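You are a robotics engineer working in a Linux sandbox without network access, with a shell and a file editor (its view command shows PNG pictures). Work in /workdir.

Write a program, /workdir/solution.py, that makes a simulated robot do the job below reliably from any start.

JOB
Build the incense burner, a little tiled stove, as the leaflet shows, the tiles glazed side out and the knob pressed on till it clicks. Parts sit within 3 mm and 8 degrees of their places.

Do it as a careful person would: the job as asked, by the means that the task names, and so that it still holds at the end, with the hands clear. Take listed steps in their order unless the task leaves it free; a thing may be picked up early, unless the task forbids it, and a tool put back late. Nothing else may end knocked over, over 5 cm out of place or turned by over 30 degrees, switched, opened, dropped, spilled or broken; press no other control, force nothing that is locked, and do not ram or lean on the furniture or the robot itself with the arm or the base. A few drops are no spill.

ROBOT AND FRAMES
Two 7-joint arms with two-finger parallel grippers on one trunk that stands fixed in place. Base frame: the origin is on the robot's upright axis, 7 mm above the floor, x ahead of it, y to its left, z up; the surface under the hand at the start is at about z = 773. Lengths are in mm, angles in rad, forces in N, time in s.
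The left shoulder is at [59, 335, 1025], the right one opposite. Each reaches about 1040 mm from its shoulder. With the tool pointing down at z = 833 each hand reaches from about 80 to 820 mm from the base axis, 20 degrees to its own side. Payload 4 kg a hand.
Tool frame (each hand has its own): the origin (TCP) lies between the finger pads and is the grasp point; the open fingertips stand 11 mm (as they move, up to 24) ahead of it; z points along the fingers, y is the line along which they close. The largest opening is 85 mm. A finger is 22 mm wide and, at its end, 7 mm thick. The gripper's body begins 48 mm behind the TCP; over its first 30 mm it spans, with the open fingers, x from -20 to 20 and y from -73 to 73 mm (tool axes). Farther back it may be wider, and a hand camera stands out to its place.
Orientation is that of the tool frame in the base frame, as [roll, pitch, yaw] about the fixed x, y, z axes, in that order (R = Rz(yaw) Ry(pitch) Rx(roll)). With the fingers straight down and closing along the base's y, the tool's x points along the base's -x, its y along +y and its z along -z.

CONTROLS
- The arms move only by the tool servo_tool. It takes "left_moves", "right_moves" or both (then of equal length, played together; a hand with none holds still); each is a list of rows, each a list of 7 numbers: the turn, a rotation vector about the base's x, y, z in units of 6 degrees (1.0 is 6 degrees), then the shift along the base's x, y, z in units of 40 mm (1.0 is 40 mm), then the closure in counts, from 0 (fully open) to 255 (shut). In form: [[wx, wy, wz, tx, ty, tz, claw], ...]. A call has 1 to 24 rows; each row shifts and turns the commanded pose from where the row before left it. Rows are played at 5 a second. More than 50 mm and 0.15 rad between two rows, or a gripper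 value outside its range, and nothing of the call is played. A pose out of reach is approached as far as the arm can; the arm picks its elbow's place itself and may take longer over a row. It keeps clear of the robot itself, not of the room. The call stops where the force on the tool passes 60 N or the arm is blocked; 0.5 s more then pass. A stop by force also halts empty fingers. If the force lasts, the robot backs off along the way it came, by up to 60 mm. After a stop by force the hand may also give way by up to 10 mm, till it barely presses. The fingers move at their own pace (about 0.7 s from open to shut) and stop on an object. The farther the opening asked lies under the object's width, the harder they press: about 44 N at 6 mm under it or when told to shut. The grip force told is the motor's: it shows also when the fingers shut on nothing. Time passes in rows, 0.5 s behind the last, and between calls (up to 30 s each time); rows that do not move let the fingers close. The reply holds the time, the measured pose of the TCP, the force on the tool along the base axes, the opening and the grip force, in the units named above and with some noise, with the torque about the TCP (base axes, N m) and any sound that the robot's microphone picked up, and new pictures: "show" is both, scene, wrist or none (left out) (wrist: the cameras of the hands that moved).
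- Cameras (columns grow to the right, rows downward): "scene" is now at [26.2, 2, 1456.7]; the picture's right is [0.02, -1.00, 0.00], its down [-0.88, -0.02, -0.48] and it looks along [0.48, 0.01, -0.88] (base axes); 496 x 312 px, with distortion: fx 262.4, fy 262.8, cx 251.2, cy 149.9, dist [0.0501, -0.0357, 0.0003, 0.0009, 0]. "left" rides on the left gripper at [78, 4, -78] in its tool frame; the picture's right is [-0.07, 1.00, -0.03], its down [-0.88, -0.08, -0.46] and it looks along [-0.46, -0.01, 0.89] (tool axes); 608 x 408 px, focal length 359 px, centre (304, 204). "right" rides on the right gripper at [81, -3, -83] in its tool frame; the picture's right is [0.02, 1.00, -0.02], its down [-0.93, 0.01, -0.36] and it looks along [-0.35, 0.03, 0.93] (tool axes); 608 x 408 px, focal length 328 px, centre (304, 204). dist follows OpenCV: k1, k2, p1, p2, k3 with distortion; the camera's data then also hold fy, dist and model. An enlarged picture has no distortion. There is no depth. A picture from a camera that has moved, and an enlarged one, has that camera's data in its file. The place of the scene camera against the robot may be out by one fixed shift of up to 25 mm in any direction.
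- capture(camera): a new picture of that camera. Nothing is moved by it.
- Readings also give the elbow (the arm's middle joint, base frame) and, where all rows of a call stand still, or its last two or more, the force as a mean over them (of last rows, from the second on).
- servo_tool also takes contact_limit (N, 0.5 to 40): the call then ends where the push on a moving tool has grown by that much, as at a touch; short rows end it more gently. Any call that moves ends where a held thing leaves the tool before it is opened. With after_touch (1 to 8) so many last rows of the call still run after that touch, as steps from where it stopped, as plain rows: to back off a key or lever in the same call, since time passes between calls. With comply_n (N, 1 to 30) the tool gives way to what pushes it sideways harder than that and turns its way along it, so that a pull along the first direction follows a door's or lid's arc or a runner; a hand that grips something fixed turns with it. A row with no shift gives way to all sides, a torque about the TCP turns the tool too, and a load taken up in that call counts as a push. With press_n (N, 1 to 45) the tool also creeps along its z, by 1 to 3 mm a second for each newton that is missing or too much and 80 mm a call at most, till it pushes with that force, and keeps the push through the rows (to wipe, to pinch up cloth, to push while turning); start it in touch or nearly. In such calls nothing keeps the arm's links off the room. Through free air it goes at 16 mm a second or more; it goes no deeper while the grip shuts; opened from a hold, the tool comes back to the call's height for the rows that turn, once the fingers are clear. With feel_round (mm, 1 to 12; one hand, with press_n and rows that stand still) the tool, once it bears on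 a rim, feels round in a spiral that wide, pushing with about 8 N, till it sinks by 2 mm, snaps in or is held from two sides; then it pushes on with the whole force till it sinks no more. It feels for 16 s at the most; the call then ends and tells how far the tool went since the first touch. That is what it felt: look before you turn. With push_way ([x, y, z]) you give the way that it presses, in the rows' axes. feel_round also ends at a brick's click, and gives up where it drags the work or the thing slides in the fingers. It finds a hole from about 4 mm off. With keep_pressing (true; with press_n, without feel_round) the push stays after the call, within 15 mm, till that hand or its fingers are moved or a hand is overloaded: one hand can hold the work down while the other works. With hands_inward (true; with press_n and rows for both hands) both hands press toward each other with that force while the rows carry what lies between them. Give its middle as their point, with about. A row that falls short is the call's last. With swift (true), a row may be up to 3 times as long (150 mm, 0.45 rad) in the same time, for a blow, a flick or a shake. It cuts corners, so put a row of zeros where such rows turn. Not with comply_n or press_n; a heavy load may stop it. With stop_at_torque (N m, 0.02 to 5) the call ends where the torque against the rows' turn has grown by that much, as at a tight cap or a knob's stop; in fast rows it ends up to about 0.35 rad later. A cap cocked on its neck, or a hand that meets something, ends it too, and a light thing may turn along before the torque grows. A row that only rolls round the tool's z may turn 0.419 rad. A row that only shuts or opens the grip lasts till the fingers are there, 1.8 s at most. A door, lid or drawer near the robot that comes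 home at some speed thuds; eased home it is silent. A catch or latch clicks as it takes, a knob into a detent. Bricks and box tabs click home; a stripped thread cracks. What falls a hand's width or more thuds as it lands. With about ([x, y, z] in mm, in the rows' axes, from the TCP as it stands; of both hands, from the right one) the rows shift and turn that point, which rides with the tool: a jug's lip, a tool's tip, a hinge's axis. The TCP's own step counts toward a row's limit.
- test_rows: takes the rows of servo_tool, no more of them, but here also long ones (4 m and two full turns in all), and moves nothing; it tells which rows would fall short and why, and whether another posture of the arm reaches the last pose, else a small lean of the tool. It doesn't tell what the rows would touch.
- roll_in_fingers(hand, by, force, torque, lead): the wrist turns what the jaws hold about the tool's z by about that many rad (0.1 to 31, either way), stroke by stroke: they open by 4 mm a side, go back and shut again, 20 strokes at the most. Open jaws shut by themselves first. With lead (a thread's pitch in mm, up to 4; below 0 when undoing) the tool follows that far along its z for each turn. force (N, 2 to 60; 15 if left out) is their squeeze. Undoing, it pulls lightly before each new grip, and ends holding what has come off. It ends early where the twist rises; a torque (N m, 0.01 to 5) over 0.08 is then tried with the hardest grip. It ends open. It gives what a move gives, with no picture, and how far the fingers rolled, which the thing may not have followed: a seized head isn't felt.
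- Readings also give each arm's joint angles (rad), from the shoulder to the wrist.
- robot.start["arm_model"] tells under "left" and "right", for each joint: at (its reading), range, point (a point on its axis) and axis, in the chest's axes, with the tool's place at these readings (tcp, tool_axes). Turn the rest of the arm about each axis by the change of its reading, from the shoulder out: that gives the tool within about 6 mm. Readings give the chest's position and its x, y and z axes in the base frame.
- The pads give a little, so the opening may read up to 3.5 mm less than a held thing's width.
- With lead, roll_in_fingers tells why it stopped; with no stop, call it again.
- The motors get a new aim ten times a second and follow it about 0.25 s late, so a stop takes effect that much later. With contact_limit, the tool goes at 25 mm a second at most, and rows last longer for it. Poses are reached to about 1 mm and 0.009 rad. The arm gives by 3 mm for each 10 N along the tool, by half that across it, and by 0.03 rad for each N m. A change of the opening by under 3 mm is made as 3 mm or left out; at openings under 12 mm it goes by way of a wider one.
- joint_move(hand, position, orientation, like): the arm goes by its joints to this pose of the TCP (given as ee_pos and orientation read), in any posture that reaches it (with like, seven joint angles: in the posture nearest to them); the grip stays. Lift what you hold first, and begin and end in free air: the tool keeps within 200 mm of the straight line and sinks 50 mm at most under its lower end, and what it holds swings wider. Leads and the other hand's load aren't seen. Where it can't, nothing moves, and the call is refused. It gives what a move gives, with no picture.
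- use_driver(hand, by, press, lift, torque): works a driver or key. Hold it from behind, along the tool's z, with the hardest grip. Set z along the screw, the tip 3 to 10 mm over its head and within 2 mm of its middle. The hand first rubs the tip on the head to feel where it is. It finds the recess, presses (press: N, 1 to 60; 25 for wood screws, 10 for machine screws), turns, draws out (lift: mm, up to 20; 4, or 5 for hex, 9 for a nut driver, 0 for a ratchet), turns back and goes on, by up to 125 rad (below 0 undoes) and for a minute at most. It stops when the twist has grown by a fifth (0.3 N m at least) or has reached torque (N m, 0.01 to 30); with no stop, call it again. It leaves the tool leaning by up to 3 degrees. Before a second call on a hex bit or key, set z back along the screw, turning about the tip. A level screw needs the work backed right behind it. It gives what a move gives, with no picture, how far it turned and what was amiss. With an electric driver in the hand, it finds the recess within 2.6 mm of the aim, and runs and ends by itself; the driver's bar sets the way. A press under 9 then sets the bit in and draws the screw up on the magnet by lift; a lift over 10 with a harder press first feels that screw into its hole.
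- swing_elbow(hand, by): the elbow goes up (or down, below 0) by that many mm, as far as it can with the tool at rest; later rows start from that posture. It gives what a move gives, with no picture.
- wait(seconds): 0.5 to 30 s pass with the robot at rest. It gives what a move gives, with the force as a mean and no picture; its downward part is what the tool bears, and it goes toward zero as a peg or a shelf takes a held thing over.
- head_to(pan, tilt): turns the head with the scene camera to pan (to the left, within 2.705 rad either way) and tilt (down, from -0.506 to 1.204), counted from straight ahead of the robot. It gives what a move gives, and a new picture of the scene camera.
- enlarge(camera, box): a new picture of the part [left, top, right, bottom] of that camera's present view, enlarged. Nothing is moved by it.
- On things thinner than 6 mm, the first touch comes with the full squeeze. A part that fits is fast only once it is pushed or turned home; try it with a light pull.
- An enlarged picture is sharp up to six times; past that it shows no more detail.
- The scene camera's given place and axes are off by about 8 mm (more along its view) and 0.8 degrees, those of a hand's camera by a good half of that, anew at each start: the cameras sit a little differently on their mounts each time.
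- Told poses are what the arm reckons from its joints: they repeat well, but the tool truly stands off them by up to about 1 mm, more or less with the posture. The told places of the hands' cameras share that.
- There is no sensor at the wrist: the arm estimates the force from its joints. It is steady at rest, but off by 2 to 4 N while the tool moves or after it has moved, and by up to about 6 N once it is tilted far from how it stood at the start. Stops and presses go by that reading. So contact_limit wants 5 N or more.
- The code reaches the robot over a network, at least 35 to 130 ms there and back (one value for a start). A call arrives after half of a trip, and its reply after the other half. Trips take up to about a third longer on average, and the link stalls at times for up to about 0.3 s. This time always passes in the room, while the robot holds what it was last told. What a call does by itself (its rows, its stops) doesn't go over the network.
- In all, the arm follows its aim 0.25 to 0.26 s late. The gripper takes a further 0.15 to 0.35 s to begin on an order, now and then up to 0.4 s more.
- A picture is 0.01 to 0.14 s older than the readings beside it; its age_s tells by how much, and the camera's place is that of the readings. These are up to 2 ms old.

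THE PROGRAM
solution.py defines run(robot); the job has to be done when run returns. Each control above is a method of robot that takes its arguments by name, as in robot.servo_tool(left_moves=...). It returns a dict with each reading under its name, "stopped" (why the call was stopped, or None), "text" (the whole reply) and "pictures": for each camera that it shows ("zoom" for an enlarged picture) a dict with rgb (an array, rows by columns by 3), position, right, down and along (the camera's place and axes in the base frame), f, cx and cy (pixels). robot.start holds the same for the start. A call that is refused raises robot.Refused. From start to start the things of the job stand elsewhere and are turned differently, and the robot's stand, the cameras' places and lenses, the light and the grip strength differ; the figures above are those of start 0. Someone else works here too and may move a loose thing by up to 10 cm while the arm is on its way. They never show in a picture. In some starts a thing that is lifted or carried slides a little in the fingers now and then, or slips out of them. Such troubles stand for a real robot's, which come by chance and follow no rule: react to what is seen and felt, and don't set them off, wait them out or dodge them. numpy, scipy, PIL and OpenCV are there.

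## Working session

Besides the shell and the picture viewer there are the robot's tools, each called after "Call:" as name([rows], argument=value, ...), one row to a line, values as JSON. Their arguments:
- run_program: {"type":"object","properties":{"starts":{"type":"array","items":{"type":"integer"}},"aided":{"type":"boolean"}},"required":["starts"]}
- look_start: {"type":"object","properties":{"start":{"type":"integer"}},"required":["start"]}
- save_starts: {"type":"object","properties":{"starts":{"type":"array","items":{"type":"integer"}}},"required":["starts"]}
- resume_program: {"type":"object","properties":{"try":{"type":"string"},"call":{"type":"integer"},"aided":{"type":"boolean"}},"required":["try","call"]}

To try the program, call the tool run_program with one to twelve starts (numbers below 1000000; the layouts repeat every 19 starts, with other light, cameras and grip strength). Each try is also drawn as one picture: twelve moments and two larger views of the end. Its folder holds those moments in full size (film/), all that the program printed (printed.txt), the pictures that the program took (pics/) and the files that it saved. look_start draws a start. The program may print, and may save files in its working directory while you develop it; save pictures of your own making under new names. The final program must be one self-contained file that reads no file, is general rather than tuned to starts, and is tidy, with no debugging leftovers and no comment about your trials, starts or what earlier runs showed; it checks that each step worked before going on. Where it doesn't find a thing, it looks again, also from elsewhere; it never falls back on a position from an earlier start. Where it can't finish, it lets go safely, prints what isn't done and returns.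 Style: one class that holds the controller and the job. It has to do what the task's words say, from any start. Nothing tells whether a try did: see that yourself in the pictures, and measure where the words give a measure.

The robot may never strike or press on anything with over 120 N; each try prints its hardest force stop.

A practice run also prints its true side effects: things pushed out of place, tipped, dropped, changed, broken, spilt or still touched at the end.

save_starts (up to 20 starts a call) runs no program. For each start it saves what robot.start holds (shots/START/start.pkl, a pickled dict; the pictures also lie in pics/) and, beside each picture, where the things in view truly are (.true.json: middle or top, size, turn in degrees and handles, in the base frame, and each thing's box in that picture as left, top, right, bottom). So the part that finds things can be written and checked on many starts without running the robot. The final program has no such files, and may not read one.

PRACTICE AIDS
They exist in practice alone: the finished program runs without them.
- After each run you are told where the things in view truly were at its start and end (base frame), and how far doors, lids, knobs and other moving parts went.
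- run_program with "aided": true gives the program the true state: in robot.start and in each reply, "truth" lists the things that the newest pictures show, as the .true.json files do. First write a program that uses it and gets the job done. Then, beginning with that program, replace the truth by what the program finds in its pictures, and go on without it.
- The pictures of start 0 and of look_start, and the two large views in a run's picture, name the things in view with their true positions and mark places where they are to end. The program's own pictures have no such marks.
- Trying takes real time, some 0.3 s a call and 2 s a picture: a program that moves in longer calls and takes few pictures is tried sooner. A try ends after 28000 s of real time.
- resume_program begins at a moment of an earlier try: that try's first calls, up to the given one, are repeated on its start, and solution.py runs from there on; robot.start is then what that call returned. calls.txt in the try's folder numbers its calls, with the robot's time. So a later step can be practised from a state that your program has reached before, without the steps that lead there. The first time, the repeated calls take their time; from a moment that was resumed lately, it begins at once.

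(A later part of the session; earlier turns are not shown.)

Call:
run_program(starts=[0,1,2,3,4,5,6,7,8])

```text
start 0: the program ran to its end; ended at 936 s after 616 calls; force stops 0; side effects: none; picture: runs/013_start0/film.png
truly, at the start (base frame, mm): model stove frame middle [490.0, 16.0, 831.0], turned 161.0 degrees; model bench middle [519.0, 258.0, 798.0], turned -3.0 degrees; model bench middle [590.0, -389.0, 798.0], turned 32.0 degrees; fire door tile middle [395.0, -204.0, 802.0], turned 87.0 degrees; stove tile middle [399.0, 254.0, 802.0], turned 82.0 degrees; stove tile middle [403.0, 315.0, 802.0], turned 71.0 degrees; stove tile middle [399.0, -137.0, 802.0], turned 87.0 degrees; stove tile middle [417.0, 175.0, 802.0], turned 87.0 degrees; stove tile middle [391.0, -270.0, 802.0], turned 87.0 degrees; stove tile middle [485.0, 171.0, 802.0], turned 87.0 degrees; stove tile middle [462.0, 245.0, 802.0], turned 89.0 degrees; stove tile middle [493.0, 304.0, 802.0], turned 87.0 degrees; stove tile middle [448.0, -136.0, 802.0], turned 78.0 degrees; stove tile middle [464.0, -208.0, 802.0], turned 87.0 degrees; stove tile middle [460.0, -274.0, 802.0], turned 87.0 degrees; stove cornice middle [603.0, 349.0, 794.0], turned 130.0 degrees
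truly, at the end (base frame, mm): model stove frame middle [490.0, 17.0, 831.0], turned 161.0 degrees; model bench middle [408.0, 37.0, 809.0], turned -19.0 degrees; stove tile middle [453.0, -8.0, 859.0], turned -20.0 degrees; stove tile middle [539.0, -10.0, 818.0], turned 70.0 degrees; stove tile middle [471.0, 44.0, 818.0], turned 161.0 degrees; stove tile middle [435.0, 27.0, 859.0], turned -109.0 degrees; stove tile middle [504.0, -27.0, 818.0], turned -19.0 degrees; stove tile middle [504.0, -26.0, 859.0], turned -20.0 degrees; stove tile middle [452.0, -8.0, 818.0], turned -19.0 degrees; stove tile middle [471.0, 43.0, 859.0], turned 161.0 degrees; stove tile middle [436.0, 27.0, 818.0], turned -109.0 degrees; stove cornice middle [486.0, 9.0, 886.0], turned 160.0 degrees; incense dish middle [485.0, 10.0, 898.0], turned 102.0 degrees; stove dome middle [485.0, 9.0, 918.0], turned 61.0 degrees; dome knob middle [485.0, 9.0, 950.0], turned -7.0 degrees; candle lighter trigger button middle [465.0, -574.0, 800.0], slid to -0.0 (shut 0.0, open 3.0)
truly, parts that move: candle lighter trigger button slides from 0 (shut) to 3 (open) mm: -0 at the start, -0 to -0 on the way, -0 at the end
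the tile does not go into its place
The incense burner is built.

start 1: the program ran to its end; ended at 828 s after 504 calls; force stops 0; side effects: none; picture: runs/013_start1/film.png
truly, at the start (base frame, mm): model stove frame middle [532.0, 72.0, 843.0], turned -29.0 degrees; model bench middle [398.0, 447.0, 810.0], turned -61.0 degrees; model bench middle [495.0, -332.0, 810.0], turned 97.0 degrees; fire door tile middle [471.0, -168.0, 814.0], turned -85.0 degrees; stove tile middle [433.0, 281.0, 814.0], turned 95.0 degrees; stove tile middle [427.0, 348.0, 814.0], turned 95.0 degrees; stove tile middle [465.0, -101.0, 814.0], turned 95.0 degrees; stove tile middle [439.0, 214.0, 814.0], turned -85.0 degrees; stove tile middle [476.0, -235.0, 814.0], turned 95.0 degrees; stove tile middle [508.0, 220.0, 814.0], turned 95.0 degrees; stove tile middle [502.0, 287.0, 814.0], turned 95.0 degrees; stove tile middle [496.0, 354.0, 814.0], turned 95.0 degrees; stove tile middle [550.0, -88.0, 814.0], turned 93.0 degrees; stove tile middle [539.0, -162.0, 814.0], turned -84.0 degrees; stove tile middle [545.0, -229.0, 814.0], turned 95.0 degrees; stove cornice middle [596.0, 412.0, 806.0], turned 159.0 degrees
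truly, at the end (base frame, mm): model stove frame middle [530.0, 74.0, 843.0], turned -29.0 degrees; model bench middle [610.0, 40.0, 821.0], turned -29.0 degrees; model bench middle [460.0, 123.0, 821.0], turned 150.0 degrees; fire door tile middle [497.0, 71.0, 830.0], turned -29.0 degrees; stove tile middle [573.0, 93.0, 872.0], turned 151.0 degrees; stove tile middle [572.0, 93.0, 830.0], turned 151.0 degrees; stove tile middle [497.0, 72.0, 872.0], turned -29.0 degrees; stove tile middle [546.0, 44.0, 830.0], turned -29.0 degrees; stove tile middle [487.0, 109.0, 830.0], turned -119.0 degrees; stove tile middle [584.0, 55.0, 872.0], turned 61.0 degrees; stove tile middle [486.0, 110.0, 872.0], turned -119.0 degrees; stove tile middle [524.0, 120.0, 872.0], turned 151.0 degrees; stove tile middle [584.0, 55.0, 830.0], turned 61.0 degrees; stove tile middle [524.0, 120.0, 830.0], turned 150.0 degrees; stove tile middle [545.0, 45.0, 872.0], turned -29.0 degrees; stove cornice middle [535.0, 83.0, 899.0], turned 151.0 degrees
The incense burner is built.

start 2: the program ran to its end; ended at 816 s after 474 calls; force stops 0; side effects: none; picture: runs/013_start2/film.png
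truly, at the start (base frame, mm): model stove frame middle [473.0, 27.0, 829.0], turned -102.0 degrees; model bench middle [335.0, 424.0, 796.0], turned -141.0 degrees; model bench middle [495.0, -289.0, 796.0], turned -111.0 degrees; fire door tile middle [383.0, 172.0, 800.0], turned 95.0 degrees; stove tile middle [309.0, 233.0, 800.0], turned 95.0 degrees; stove tile middle [303.0, 300.0, 800.0], turned 95.0 degrees; stove tile middle [341.0, -149.0, 800.0], turned 95.0 degrees; stove tile middle [347.0, -216.0, 800.0], turned 95.0 degrees; stove tile middle [371.0, -272.0, 800.0], turned 96.0 degrees; stove tile middle [314.0, 166.0, 800.0], turned 95.0 degrees; stove tile middle [355.0, 247.0, 800.0], turned -76.0 degrees; stove tile middle [372.0, 306.0, 800.0], turned 95.0 degrees; stove tile middle [381.0, -139.0, 800.0], turned 114.0 degrees; stove tile middle [416.0, -210.0, 800.0], turned 95.0 degrees; stove tile middle [422.0, -277.0, 800.0], turned 95.0 degrees; stove cornice middle [521.0, 285.0, 791.0], turned 25.0 degrees
truly, at the end (base frame, mm): model stove frame middle [474.0, 26.0, 829.0], turned -102.0 degrees; model bench middle [466.0, -60.0, 807.0], turned 78.0 degrees; model bench middle [501.0, 109.0, 807.0], turned 79.0 degrees; fire door tile middle [462.0, 57.0, 816.0], turned -102.0 degrees; stove tile middle [472.0, -30.0, 857.0], turned -11.0 degrees; stove tile middle [495.0, 79.0, 857.0], turned 168.0 degrees; stove tile middle [516.0, 46.0, 857.0], turned 78.0 degrees; stove tile middle [451.0, 3.0, 857.0], turned -102.0 degrees; stove tile middle [505.0, -9.0, 857.0], turned 79.0 degrees; stove tile middle [451.0, 3.0, 816.0], turned -102.0 degrees; stove tile middle [472.0, -29.0, 816.0], turned -12.0 degrees; stove tile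 middle [505.0, -9.0, 816.0], turned 78.0 degrees; stove tile middle [462.0, 57.0, 857.0], turned -102.0 degrees; stove cornice middle [484.0, 23.0, 884.0], turned -102.0 degrees; incense dish middle [484.0, 24.0, 897.0], turned -67.0 degrees; incense cone middle [484.0, 24.0, 911.0], turned -27.0 degrees
something is in the right hand's way
The incense burner is built.

start 3: the program ran to its end; ended at 886 s after 543 calls; force stops 0; side effects: none; picture: runs/013_start3/film.png
truly, at the start (base frame, mm): model stove frame middle [400.0, 83.0, 839.0], turned 175.0 degrees; model bench middle [251.0, 436.0, 807.0], turned -144.0 degrees; model bench middle [310.0, -301.0, 807.0], turned -85.0 degrees; fire door tile middle [302.0, -149.0, 811.0], turned -86.0 degrees; stove tile middle [269.0, 295.0, 811.0], turned 94.0 degrees; stove tile middle [264.0, 361.0, 811.0], turned 94.0 degrees; stove tile middle [297.0, -82.0, 811.0], turned 94.0 degrees; stove tile middle [274.0, 229.0, 811.0], turned -86.0 degrees; stove tile middle [307.0, -215.0, 811.0], turned 94.0 degrees; stove tile middle [342.0, 234.0, 811.0], turned 94.0 degrees; stove tile middle [337.0, 300.0, 811.0], turned 94.0 degrees; stove tile middle [333.0, 366.0, 811.0], turned 94.0 degrees; stove tile middle [365.0, -77.0, 811.0], turned 94.0 degrees; stove tile middle [370.0, -144.0, 811.0], turned 94.0 degrees; stove tile middle [397.0, -199.0, 811.0], turned 89.0 degrees; stove cornice middle [438.0, 427.0, 802.0], turned -76.0 degrees
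truly, at the end (base frame, mm): model stove frame middle [400.0, 83.0, 839.0], turned 175.0 degrees; model bench middle [315.0, 82.0, 817.0], turned -6.0 degrees; stove tile middle [345.0, 80.0, 867.0], turned -96.0 degrees; stove tile middle [345.0, 80.0, 826.0], turned -95.0 degrees; stove cornice middle [401.0, 73.0, 894.0], turned 174.0 degrees; stove dome middle [400.0, 73.0, 926.0], turned -103.0 degrees; dome knob middle [400.0, 73.0, 959.0], turned -62.0 degrees; candle lighter trigger button middle [474.0, -467.0, 806.0], slid to -0.0 (shut 0.0, open 3.0); candle lighter middle [483.0, -474.0, 792.0], turned -128.0 degrees; lid middle [595.0, 661.0, 871.0], turned 69.0 degrees; raclette cheese slice middle [366.0, -695.0, 797.0], turned 158.0 degrees; raclette cheese slice middle [425.0, -732.0, 797.0], turned 153.0 degrees; raclette pan middle [568.0, -613.0, 792.0], turned -71.0 degrees; snack board middle [425.0, -732.0, 787.0], turned 152.0 degrees; honey jar middle [595.0, 661.0, 828.0], turned 69.0 degrees; candle snuffer middle [594.0, -394.0, 795.0], turned -88.0 degrees
truly, parts that move: candle lighter trigger button slides from 0 (shut) to 3 (open) mm: -0 at the start, -0 to -0 on the way, -0 at the end
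the bench does not go into its place
The incense burner is built.

start 4: the program ran to its end; ended at 830 s after 493 calls; force stops 0; side effects: none; picture: runs/013_start4/film.png
truly, at the start (base frame, mm): model stove frame middle [507.0, 146.0, 840.0], turned -87.0 degrees; model bench middle [340.0, 574.0, 809.0], turned -64.0 degrees; model bench middle [480.0, -196.0, 809.0], turned 1.0 degrees; fire door tile middle [433.0, 311.0, 812.0], turned 94.0 degrees; stove tile middle [387.0, 364.0, 812.0], turned 110.0 degrees; stove tile middle [387.0, 298.0, 812.0], turned 103.0 degrees; stove tile middle [358.0, 436.0, 812.0], turned -86.0 degrees; stove tile middle [372.0, -79.0, 812.0], turned 78.0 degrees; stove tile middle [395.0, -112.0, 812.0], turned 95.0 degrees; stove tile middle [387.0, 3.0, 812.0], turned -86.0 degrees; stove tile middle [429.0, 376.0, 812.0], turned 94.0 degrees; stove tile middle [425.0, 440.0, 812.0], turned 95.0 degrees; stove tile middle [454.0, 7.0, 812.0], turned 94.0 degrees; stove tile middle [458.0, -58.0, 812.0], turned 94.0 degrees; stove tile middle [462.0, -122.0, 812.0], turned 94.0 degrees; stove cornice middle [527.0, 437.0, 804.0], turned 160.0 degrees
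truly, at the end (base frame, mm): model stove frame middle [508.0, 146.0, 840.0], turned -87.0 degrees; model bench middle [513.0, 229.0, 819.0], turned 93.0 degrees; fire door tile middle [489.0, 171.0, 828.0], turned -87.0 degrees; stove tile middle [542.0, 174.0, 868.0], turned 93.0 degrees; stove tile middle [544.0, 122.0, 868.0], turned 93.0 degrees; stove tile middle [514.0, 199.0, 828.0], turned -177.0 degrees; stove tile middle [513.0, 200.0, 868.0], turned -177.0 degrees; stove tile middle [520.0, 93.0, 868.0], turned 3.0 degrees; stove tile middle [491.0, 119.0, 828.0], turned -88.0 degrees; stove tile middle [491.0, 119.0, 868.0], turned -87.0 degrees; stove tile middle [489.0, 172.0, 868.0], turned -87.0 degrees; stove tile middle [520.0, 93.0, 828.0], turned 2.0 degrees; stove tile middle [542.0, 174.0, 828.0], turned 93.0 degrees; stove tile middle [545.0, 121.0, 828.0], turned 92.0 degrees; stove cornice middle [517.0, 145.0, 894.0], turned 93.0 degrees; incense dish middle [518.0, 145.0, 906.0], turned 78.0 degrees
The incense burner is built.

start 5: the program ran to its end; ended at 1174 s after 727 calls; force stops 0; side effects: none; picture: runs/013_start5/film.png
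truly, at the start (base frame, mm): model stove frame middle [563.0, 46.0, 831.0], turned -80.0 degrees; model bench middle [433.0, 368.0, 796.0], turned 78.0 degrees; model bench middle [568.0, -345.0, 800.0], turned 85.0 degrees; fire door tile middle [451.0, -170.0, 804.0], turned 87.0 degrees; stove tile middle [469.0, 236.0, 804.0], turned 86.0 degrees; stove tile middle [429.0, 305.0, 804.0], turned 100.0 degrees; stove tile middle [419.0, -109.0, 804.0], turned 85.0 degrees; stove tile middle [413.0, -173.0, 804.0], turned 85.0 degrees; stove tile middle [408.0, -236.0, 804.0], turned 85.0 degrees; stove tile middle [490.0, 180.0, 804.0], turned 86.0 degrees; stove tile middle [515.0, 248.0, 804.0], turned 85.0 degrees; stove tile middle [501.0, 300.0, 804.0], turned 85.0 degrees; stove tile middle [461.0, -100.0, 804.0], turned 69.0 degrees; stove tile middle [444.0, 190.0, 804.0], turned 85.0 degrees; stove tile middle [452.0, -250.0, 804.0], turned 96.0 degrees; stove cornice middle [588.0, 405.0, 796.0], turned 133.0 degrees
truly, at the end (base frame, mm): model stove frame middle [567.0, 48.0, 831.0], turned -79.0 degrees; model bench middle [591.0, -30.0, 810.0], turned -80.0 degrees; stove tile middle [586.0, -3.0, 819.0], turned 10.0 degrees; stove tile middle [597.0, 80.0, 819.0], turned 100.0 degrees; stove tile middle [607.0, 29.0, 819.0], turned 101.0 degrees; stove tile middle [566.0, 101.0, 819.0], turned -169.0 degrees; stove tile middle [585.0, -3.0, 858.0], turned 11.0 degrees; stove tile middle [555.0, 18.0, 858.0], turned -79.0 degrees; stove tile middle [597.0, 79.0, 858.0], turned 101.0 degrees; stove cornice middle [577.0, 48.0, 884.0], turned 101.0 degrees; incense dish middle [577.0, 47.0, 895.0], turned 84.0 degrees; incense cone middle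 [576.0, 47.0, 909.0], turned -15.0 degrees; stove dome middle [576.0, 48.0, 915.0], turned 134.0 degrees; dome knob middle [576.0, 48.0, 946.0], turned -116.0 degrees; candle lighter trigger button middle [449.0, -542.0, 801.0], slid to -0.0 (shut 0.0, open 3.0); candle lighter middle [457.0, -551.0, 787.0], turned -139.0 degrees
truly, parts that move: candle lighter trigger button slides from 0 (shut) to 3 (open) mm: -0 at the start, -0 to -0 on the way, -0 at the end
the fingers missed the bench
the bench does not go into its place
the bench does not go into its place
the fingers missed the knob
the knob slipped from the right hand
The incense burner is built.

start 6: the program ran to its end; ended at 880 s after 524 calls; force stops 1, the hardest at 60 N; side effects: none; picture: runs/013_start6/film.png
truly, at the start (base frame, mm): model stove frame middle [416.0, 38.0, 830.0], turned -102.0 degrees; model bench middle [272.0, 76.0, 797.0], turned -140.0 degrees; model bench middle [283.0, -319.0, 797.0], turned 159.0 degrees; fire door tile middle [342.0, -129.0, 801.0], turned 85.0 degrees; stove tile middle [306.0, 263.0, 801.0], turned 85.0 degrees; stove tile middle [328.0, 314.0, 801.0], turned 86.0 degrees; stove tile middle [273.0, -123.0, 801.0], turned 85.0 degrees; stove tile middle [370.0, 189.0, 801.0], turned 85.0 degrees; stove tile middle [353.0, 251.0, 801.0], turned 81.0 degrees; stove tile middle [382.0, 325.0, 801.0], turned 85.0 degrees; stove tile middle [300.0, 195.0, 801.0], turned 85.0 degrees; stove tile middle [317.0, -185.0, 801.0], turned 85.0 degrees; stove tile middle [331.0, -264.0, 801.0], turned 85.0 degrees; stove cornice middle [482.0, 317.0, 793.0], turned -126.0 degrees; incense dish middle [439.0, -125.0,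 789.0], turned -132.0 degrees; incense cone middle [383.0, -236.0, 792.0], turned 131.0 degrees
truly, at the end (base frame, mm): model stove frame middle [445.0, 21.0, 830.0], turned -110.0 degrees; model bench middle [499.0, 144.0, 797.0], turned 77.0 degrees; fire door tile middle [437.0, 54.0, 817.0], turned -110.0 degrees; stove tile middle [473.0, 69.0, 817.0], turned 160.0 degrees; stove tile middle [418.0, 2.0, 817.0], turned -110.0 degrees; stove tile middle [471.0, -18.0, 859.0], turned 70.0 degrees; stove tile middle [490.0, 34.0, 817.0], turned 70.0 degrees; stove tile middle [437.0, 54.0, 859.0], turned -110.0 degrees; stove tile middle [434.0, -34.0, 817.0], turned -20.0 degrees; stove tile middle [471.0, -18.0, 817.0], turned 70.0 degrees; stove cornice middle [453.0, 19.0, 886.0], turned -110.0 degrees; incense dish middle [454.0, 21.0, 899.0], turned -65.0 degrees; candle lighter trigger button middle [325.0, -578.0, 795.0], slid to -0.0 (shut 0.0, open 3.0); candle lighter middle [335.0, -582.0, 781.0], turned -111.0 degrees; candle snuffer middle [518.0, -473.0, 787.0], turned -97.0 degrees; raclette cheese slice middle [278.0, -696.0, 787.0], turned 95.0 degrees
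truly, parts that move: candle lighter trigger button slides from 0 (shut) to 3 (open) mm: -0 at the start, -0 to -0 on the way, -0 at the end
the fingers missed the bench
the left hand did not arrive: stopped in row 9 (left hand): the force on the tool passed its limit at 60 N (the readings are from after the stop); the commanded pose is now the measured one
the knob is not where it should be
the knob is not where it should be
the left hand did not arrive: the arm fell short
the left hand did not arrive: stopped in row 4 (left hand): the held thing left the tool; the commanded pose is now the measured one
Not done: knob

start 7: the program did not end by itself; ended at 97 s after 96 calls; force stops 0; side effects: none; picture: runs/013_start7/film.png
truly, at the start (base frame, mm): model stove frame middle [532.0, 140.0, 833.0], turned -101.0 degrees; model bench middle [412.0, 257.0, 801.0], turned -61.0 degrees; model bench middle [394.0, -258.0, 801.0], turned 172.0 degrees; fire door tile middle [472.0, -121.0, 805.0], turned 92.0 degrees; stove tile middle [391.0, 372.0, 805.0], turned 92.0 degrees; stove tile middle [411.0, 430.0, 805.0], turned 102.0 degrees; stove tile middle [402.0, 5.0, 805.0], turned 92.0 degrees; stove tile middle [387.0, -59.0, 805.0], turned 88.0 degrees; stove tile middle [406.0, -123.0, 805.0], turned 92.0 degrees; stove tile middle [477.0, 294.0, 805.0], turned 80.0 degrees; stove tile middle [431.0, 377.0, 805.0], turned 102.0 degrees; stove tile middle [455.0, 438.0, 805.0], turned 92.0 degrees; stove tile middle [468.0, 7.0, 805.0], turned 91.0 degrees; stove tile middle [448.0, -62.0, 805.0], turned 94.0 degrees; stove tile middle [393.0, 308.0, 805.0], turned -90.0 degrees; stove cornice middle [593.0, 429.0, 797.0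], turned 175.0 degrees
truly, at the end (base frame, mm): model stove frame middle [532.0, 140.0, 833.0], turned -101.0 degrees; model bench middle [412.0, 257.0, 801.0], turned -61.0 degrees; model bench middle [394.0, -258.0, 801.0], turned 172.0 degrees; fire door tile middle [472.0, -121.0, 805.0], turned 92.0 degrees; stove tile middle [391.0, 372.0, 805.0], turned 92.0 degrees; stove tile middle [411.0, 430.0, 805.0], turned 102.0 degrees; stove tile middle [402.0, 5.0, 805.0], turned 92.0 degrees; stove tile middle [387.0, -59.0, 805.0], turned 88.0 degrees; stove tile middle [406.0, -123.0, 805.0], turned 92.0 degrees; stove tile middle [477.0, 294.0, 805.0], turned 80.0 degrees; stove tile middle [431.0, 377.0, 805.0], turned 102.0 degrees; stove tile middle [455.0, 438.0, 805.0], turned 92.0 degrees; stove tile middle [468.0, 7.0, 805.0], turned 91.0 degrees; stove tile middle [448.0, -62.0, 805.0], turned 94.0 degrees; stove tile middle [393.0, 308.0, 805.0], turned -90.0 degrees; stove cornice middle [593.0, 429.0, 797.0], turned 175.0 degrees

start 8: the program ran to its end; ended at 1738 s after 764 calls; force stops 0; side effects: none; picture: runs/013_start8/film.png
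truly, at the start (base frame, mm): model stove frame middle [351.0, 112.0, 842.0], turned 4.0 degrees; model bench middle [358.0, 461.0, 811.0], turned 68.0 degrees; model bench middle [465.0, -322.0, 802.0], turned -1.0 degrees; fire door tile middle [343.0, 416.0, 814.0], turned -84.0 degrees; stove tile middle [266.0, 286.0, 814.0], turned 94.0 degrees; stove tile middle [287.0, -15.0, 814.0], turned 94.0 degrees; stove tile middle [292.0, -79.0, 814.0], turned 94.0 degrees; stove tile middle [296.0, -143.0, 814.0], turned 94.0 degrees; stove tile middle [355.0, 286.0, 814.0], turned 106.0 degrees; stove tile middle [307.0, 356.0, 814.0], turned 101.0 degrees; stove tile middle [353.0, -10.0, 814.0], turned 94.0 degrees; stove tile middle [357.0, -74.0, 814.0], turned 93.0 degrees; stove tile middle [362.0, -138.0, 814.0], turned 94.0 degrees; stove cornice middle [431.0, 344.0, 806.0], turned -171.0 degrees; incense dish middle [256.0, -185.0, 801.0], turned -2.0 degrees; incense cone middle [463.0, -84.0, 806.0], turned -98.0 degrees
truly, at the end (base frame, mm): model stove frame middle [351.0, 112.0, 842.0], turned 4.0 degrees; model bench middle [433.0, 127.0, 821.0], turned -176.0 degrees; fire door tile middle [326.0, 92.0, 830.0], turned 4.0 degrees; stove tile middle [323.0, 145.0, 830.0], turned -175.0 degrees; stove tile middle [404.0, 125.0, 830.0], turned 94.0 degrees; stove tile middle [376.0, 149.0, 869.0], turned -176.0 degrees; stove tile middle [298.0, 117.0, 830.0], turned -86.0 degrees; stove tile middle [379.0, 96.0, 869.0], turned 4.0 degrees; stove tile middle [375.0, 149.0, 830.0], turned -175.0 degrees; stove tile middle [379.0, 96.0, 830.0], turned 5.0 degrees; stove cornice middle [351.0, 120.0, 895.0], turned 4.0 degrees; incense cone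 middle [351.0, 120.0, 921.0], turned -20.0 degrees; stove dome middle [351.0, 120.0, 926.0], turned -26.0 degrees; dome knob middle [445.0, 3.0, 802.0], turned -6.0 degrees; raclette cheese slice middle [368.0, -567.0, 802.0], turned 105.0 degrees; raclette cheese slice middle [374.0, -636.0, 802.0], turned 100.0 degrees
the knob is not where it should be
Not done: knob
```

```bash
cd /workdir; ls; wc -l src/*.py; cat lg.sh; ls runs | tail -20
```

```text
__pycache__
base0.py
base1.py
dev_tail.py
devlib.py
exp.py
fit1.py
fit2.py
fit3.py
fit4.py
fit5.py
lg.sh
mk.sh
mont.py
off.py
pics
runs
shots
solution.py
src
start0
sub.py
t1.py
t10.py
t11.py
t12.py
t13.py
t14.py
t15.py
t16.py
t17.py
t2.py
t3.py
t4.py
t5.py
t6.py
t7.py
t8.py
t9.py
tmp
tri.py
vw.py
  170 src/a_geo.py
  160 src/b_models.py
  120 src/c_fit.py
  202 src/d_find.py
   40 src/e_arm.py
  253 src/f_ctl.py
  260 src/g_see.py
  111 src/h_plan.py
  192 src/i_job.py
 1508 total
# lg.sh run from to : compact log lines
sed -n "$2,$3p" runs/$1/log.txt | sed -E "s/ q \[[^]]*\]//; s/\[ +/[/g; s/([^ ]) +/\1 /g; s/\{'contact_limit': /L/; s/the commanded pose is now the measured one//; s/\{'stopped': '?(stopped)?//" | cut -c1-${4:-190}
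011_start0
011_start1
011_start2
011_start3
011_start4
011_start5
011_start6
011_start7
011_start8
012_start0
012_start4
013_start0
013_start1
013_start2
013_start3
013_start4
013_start5
013_start6
013_start7
013_start8
```

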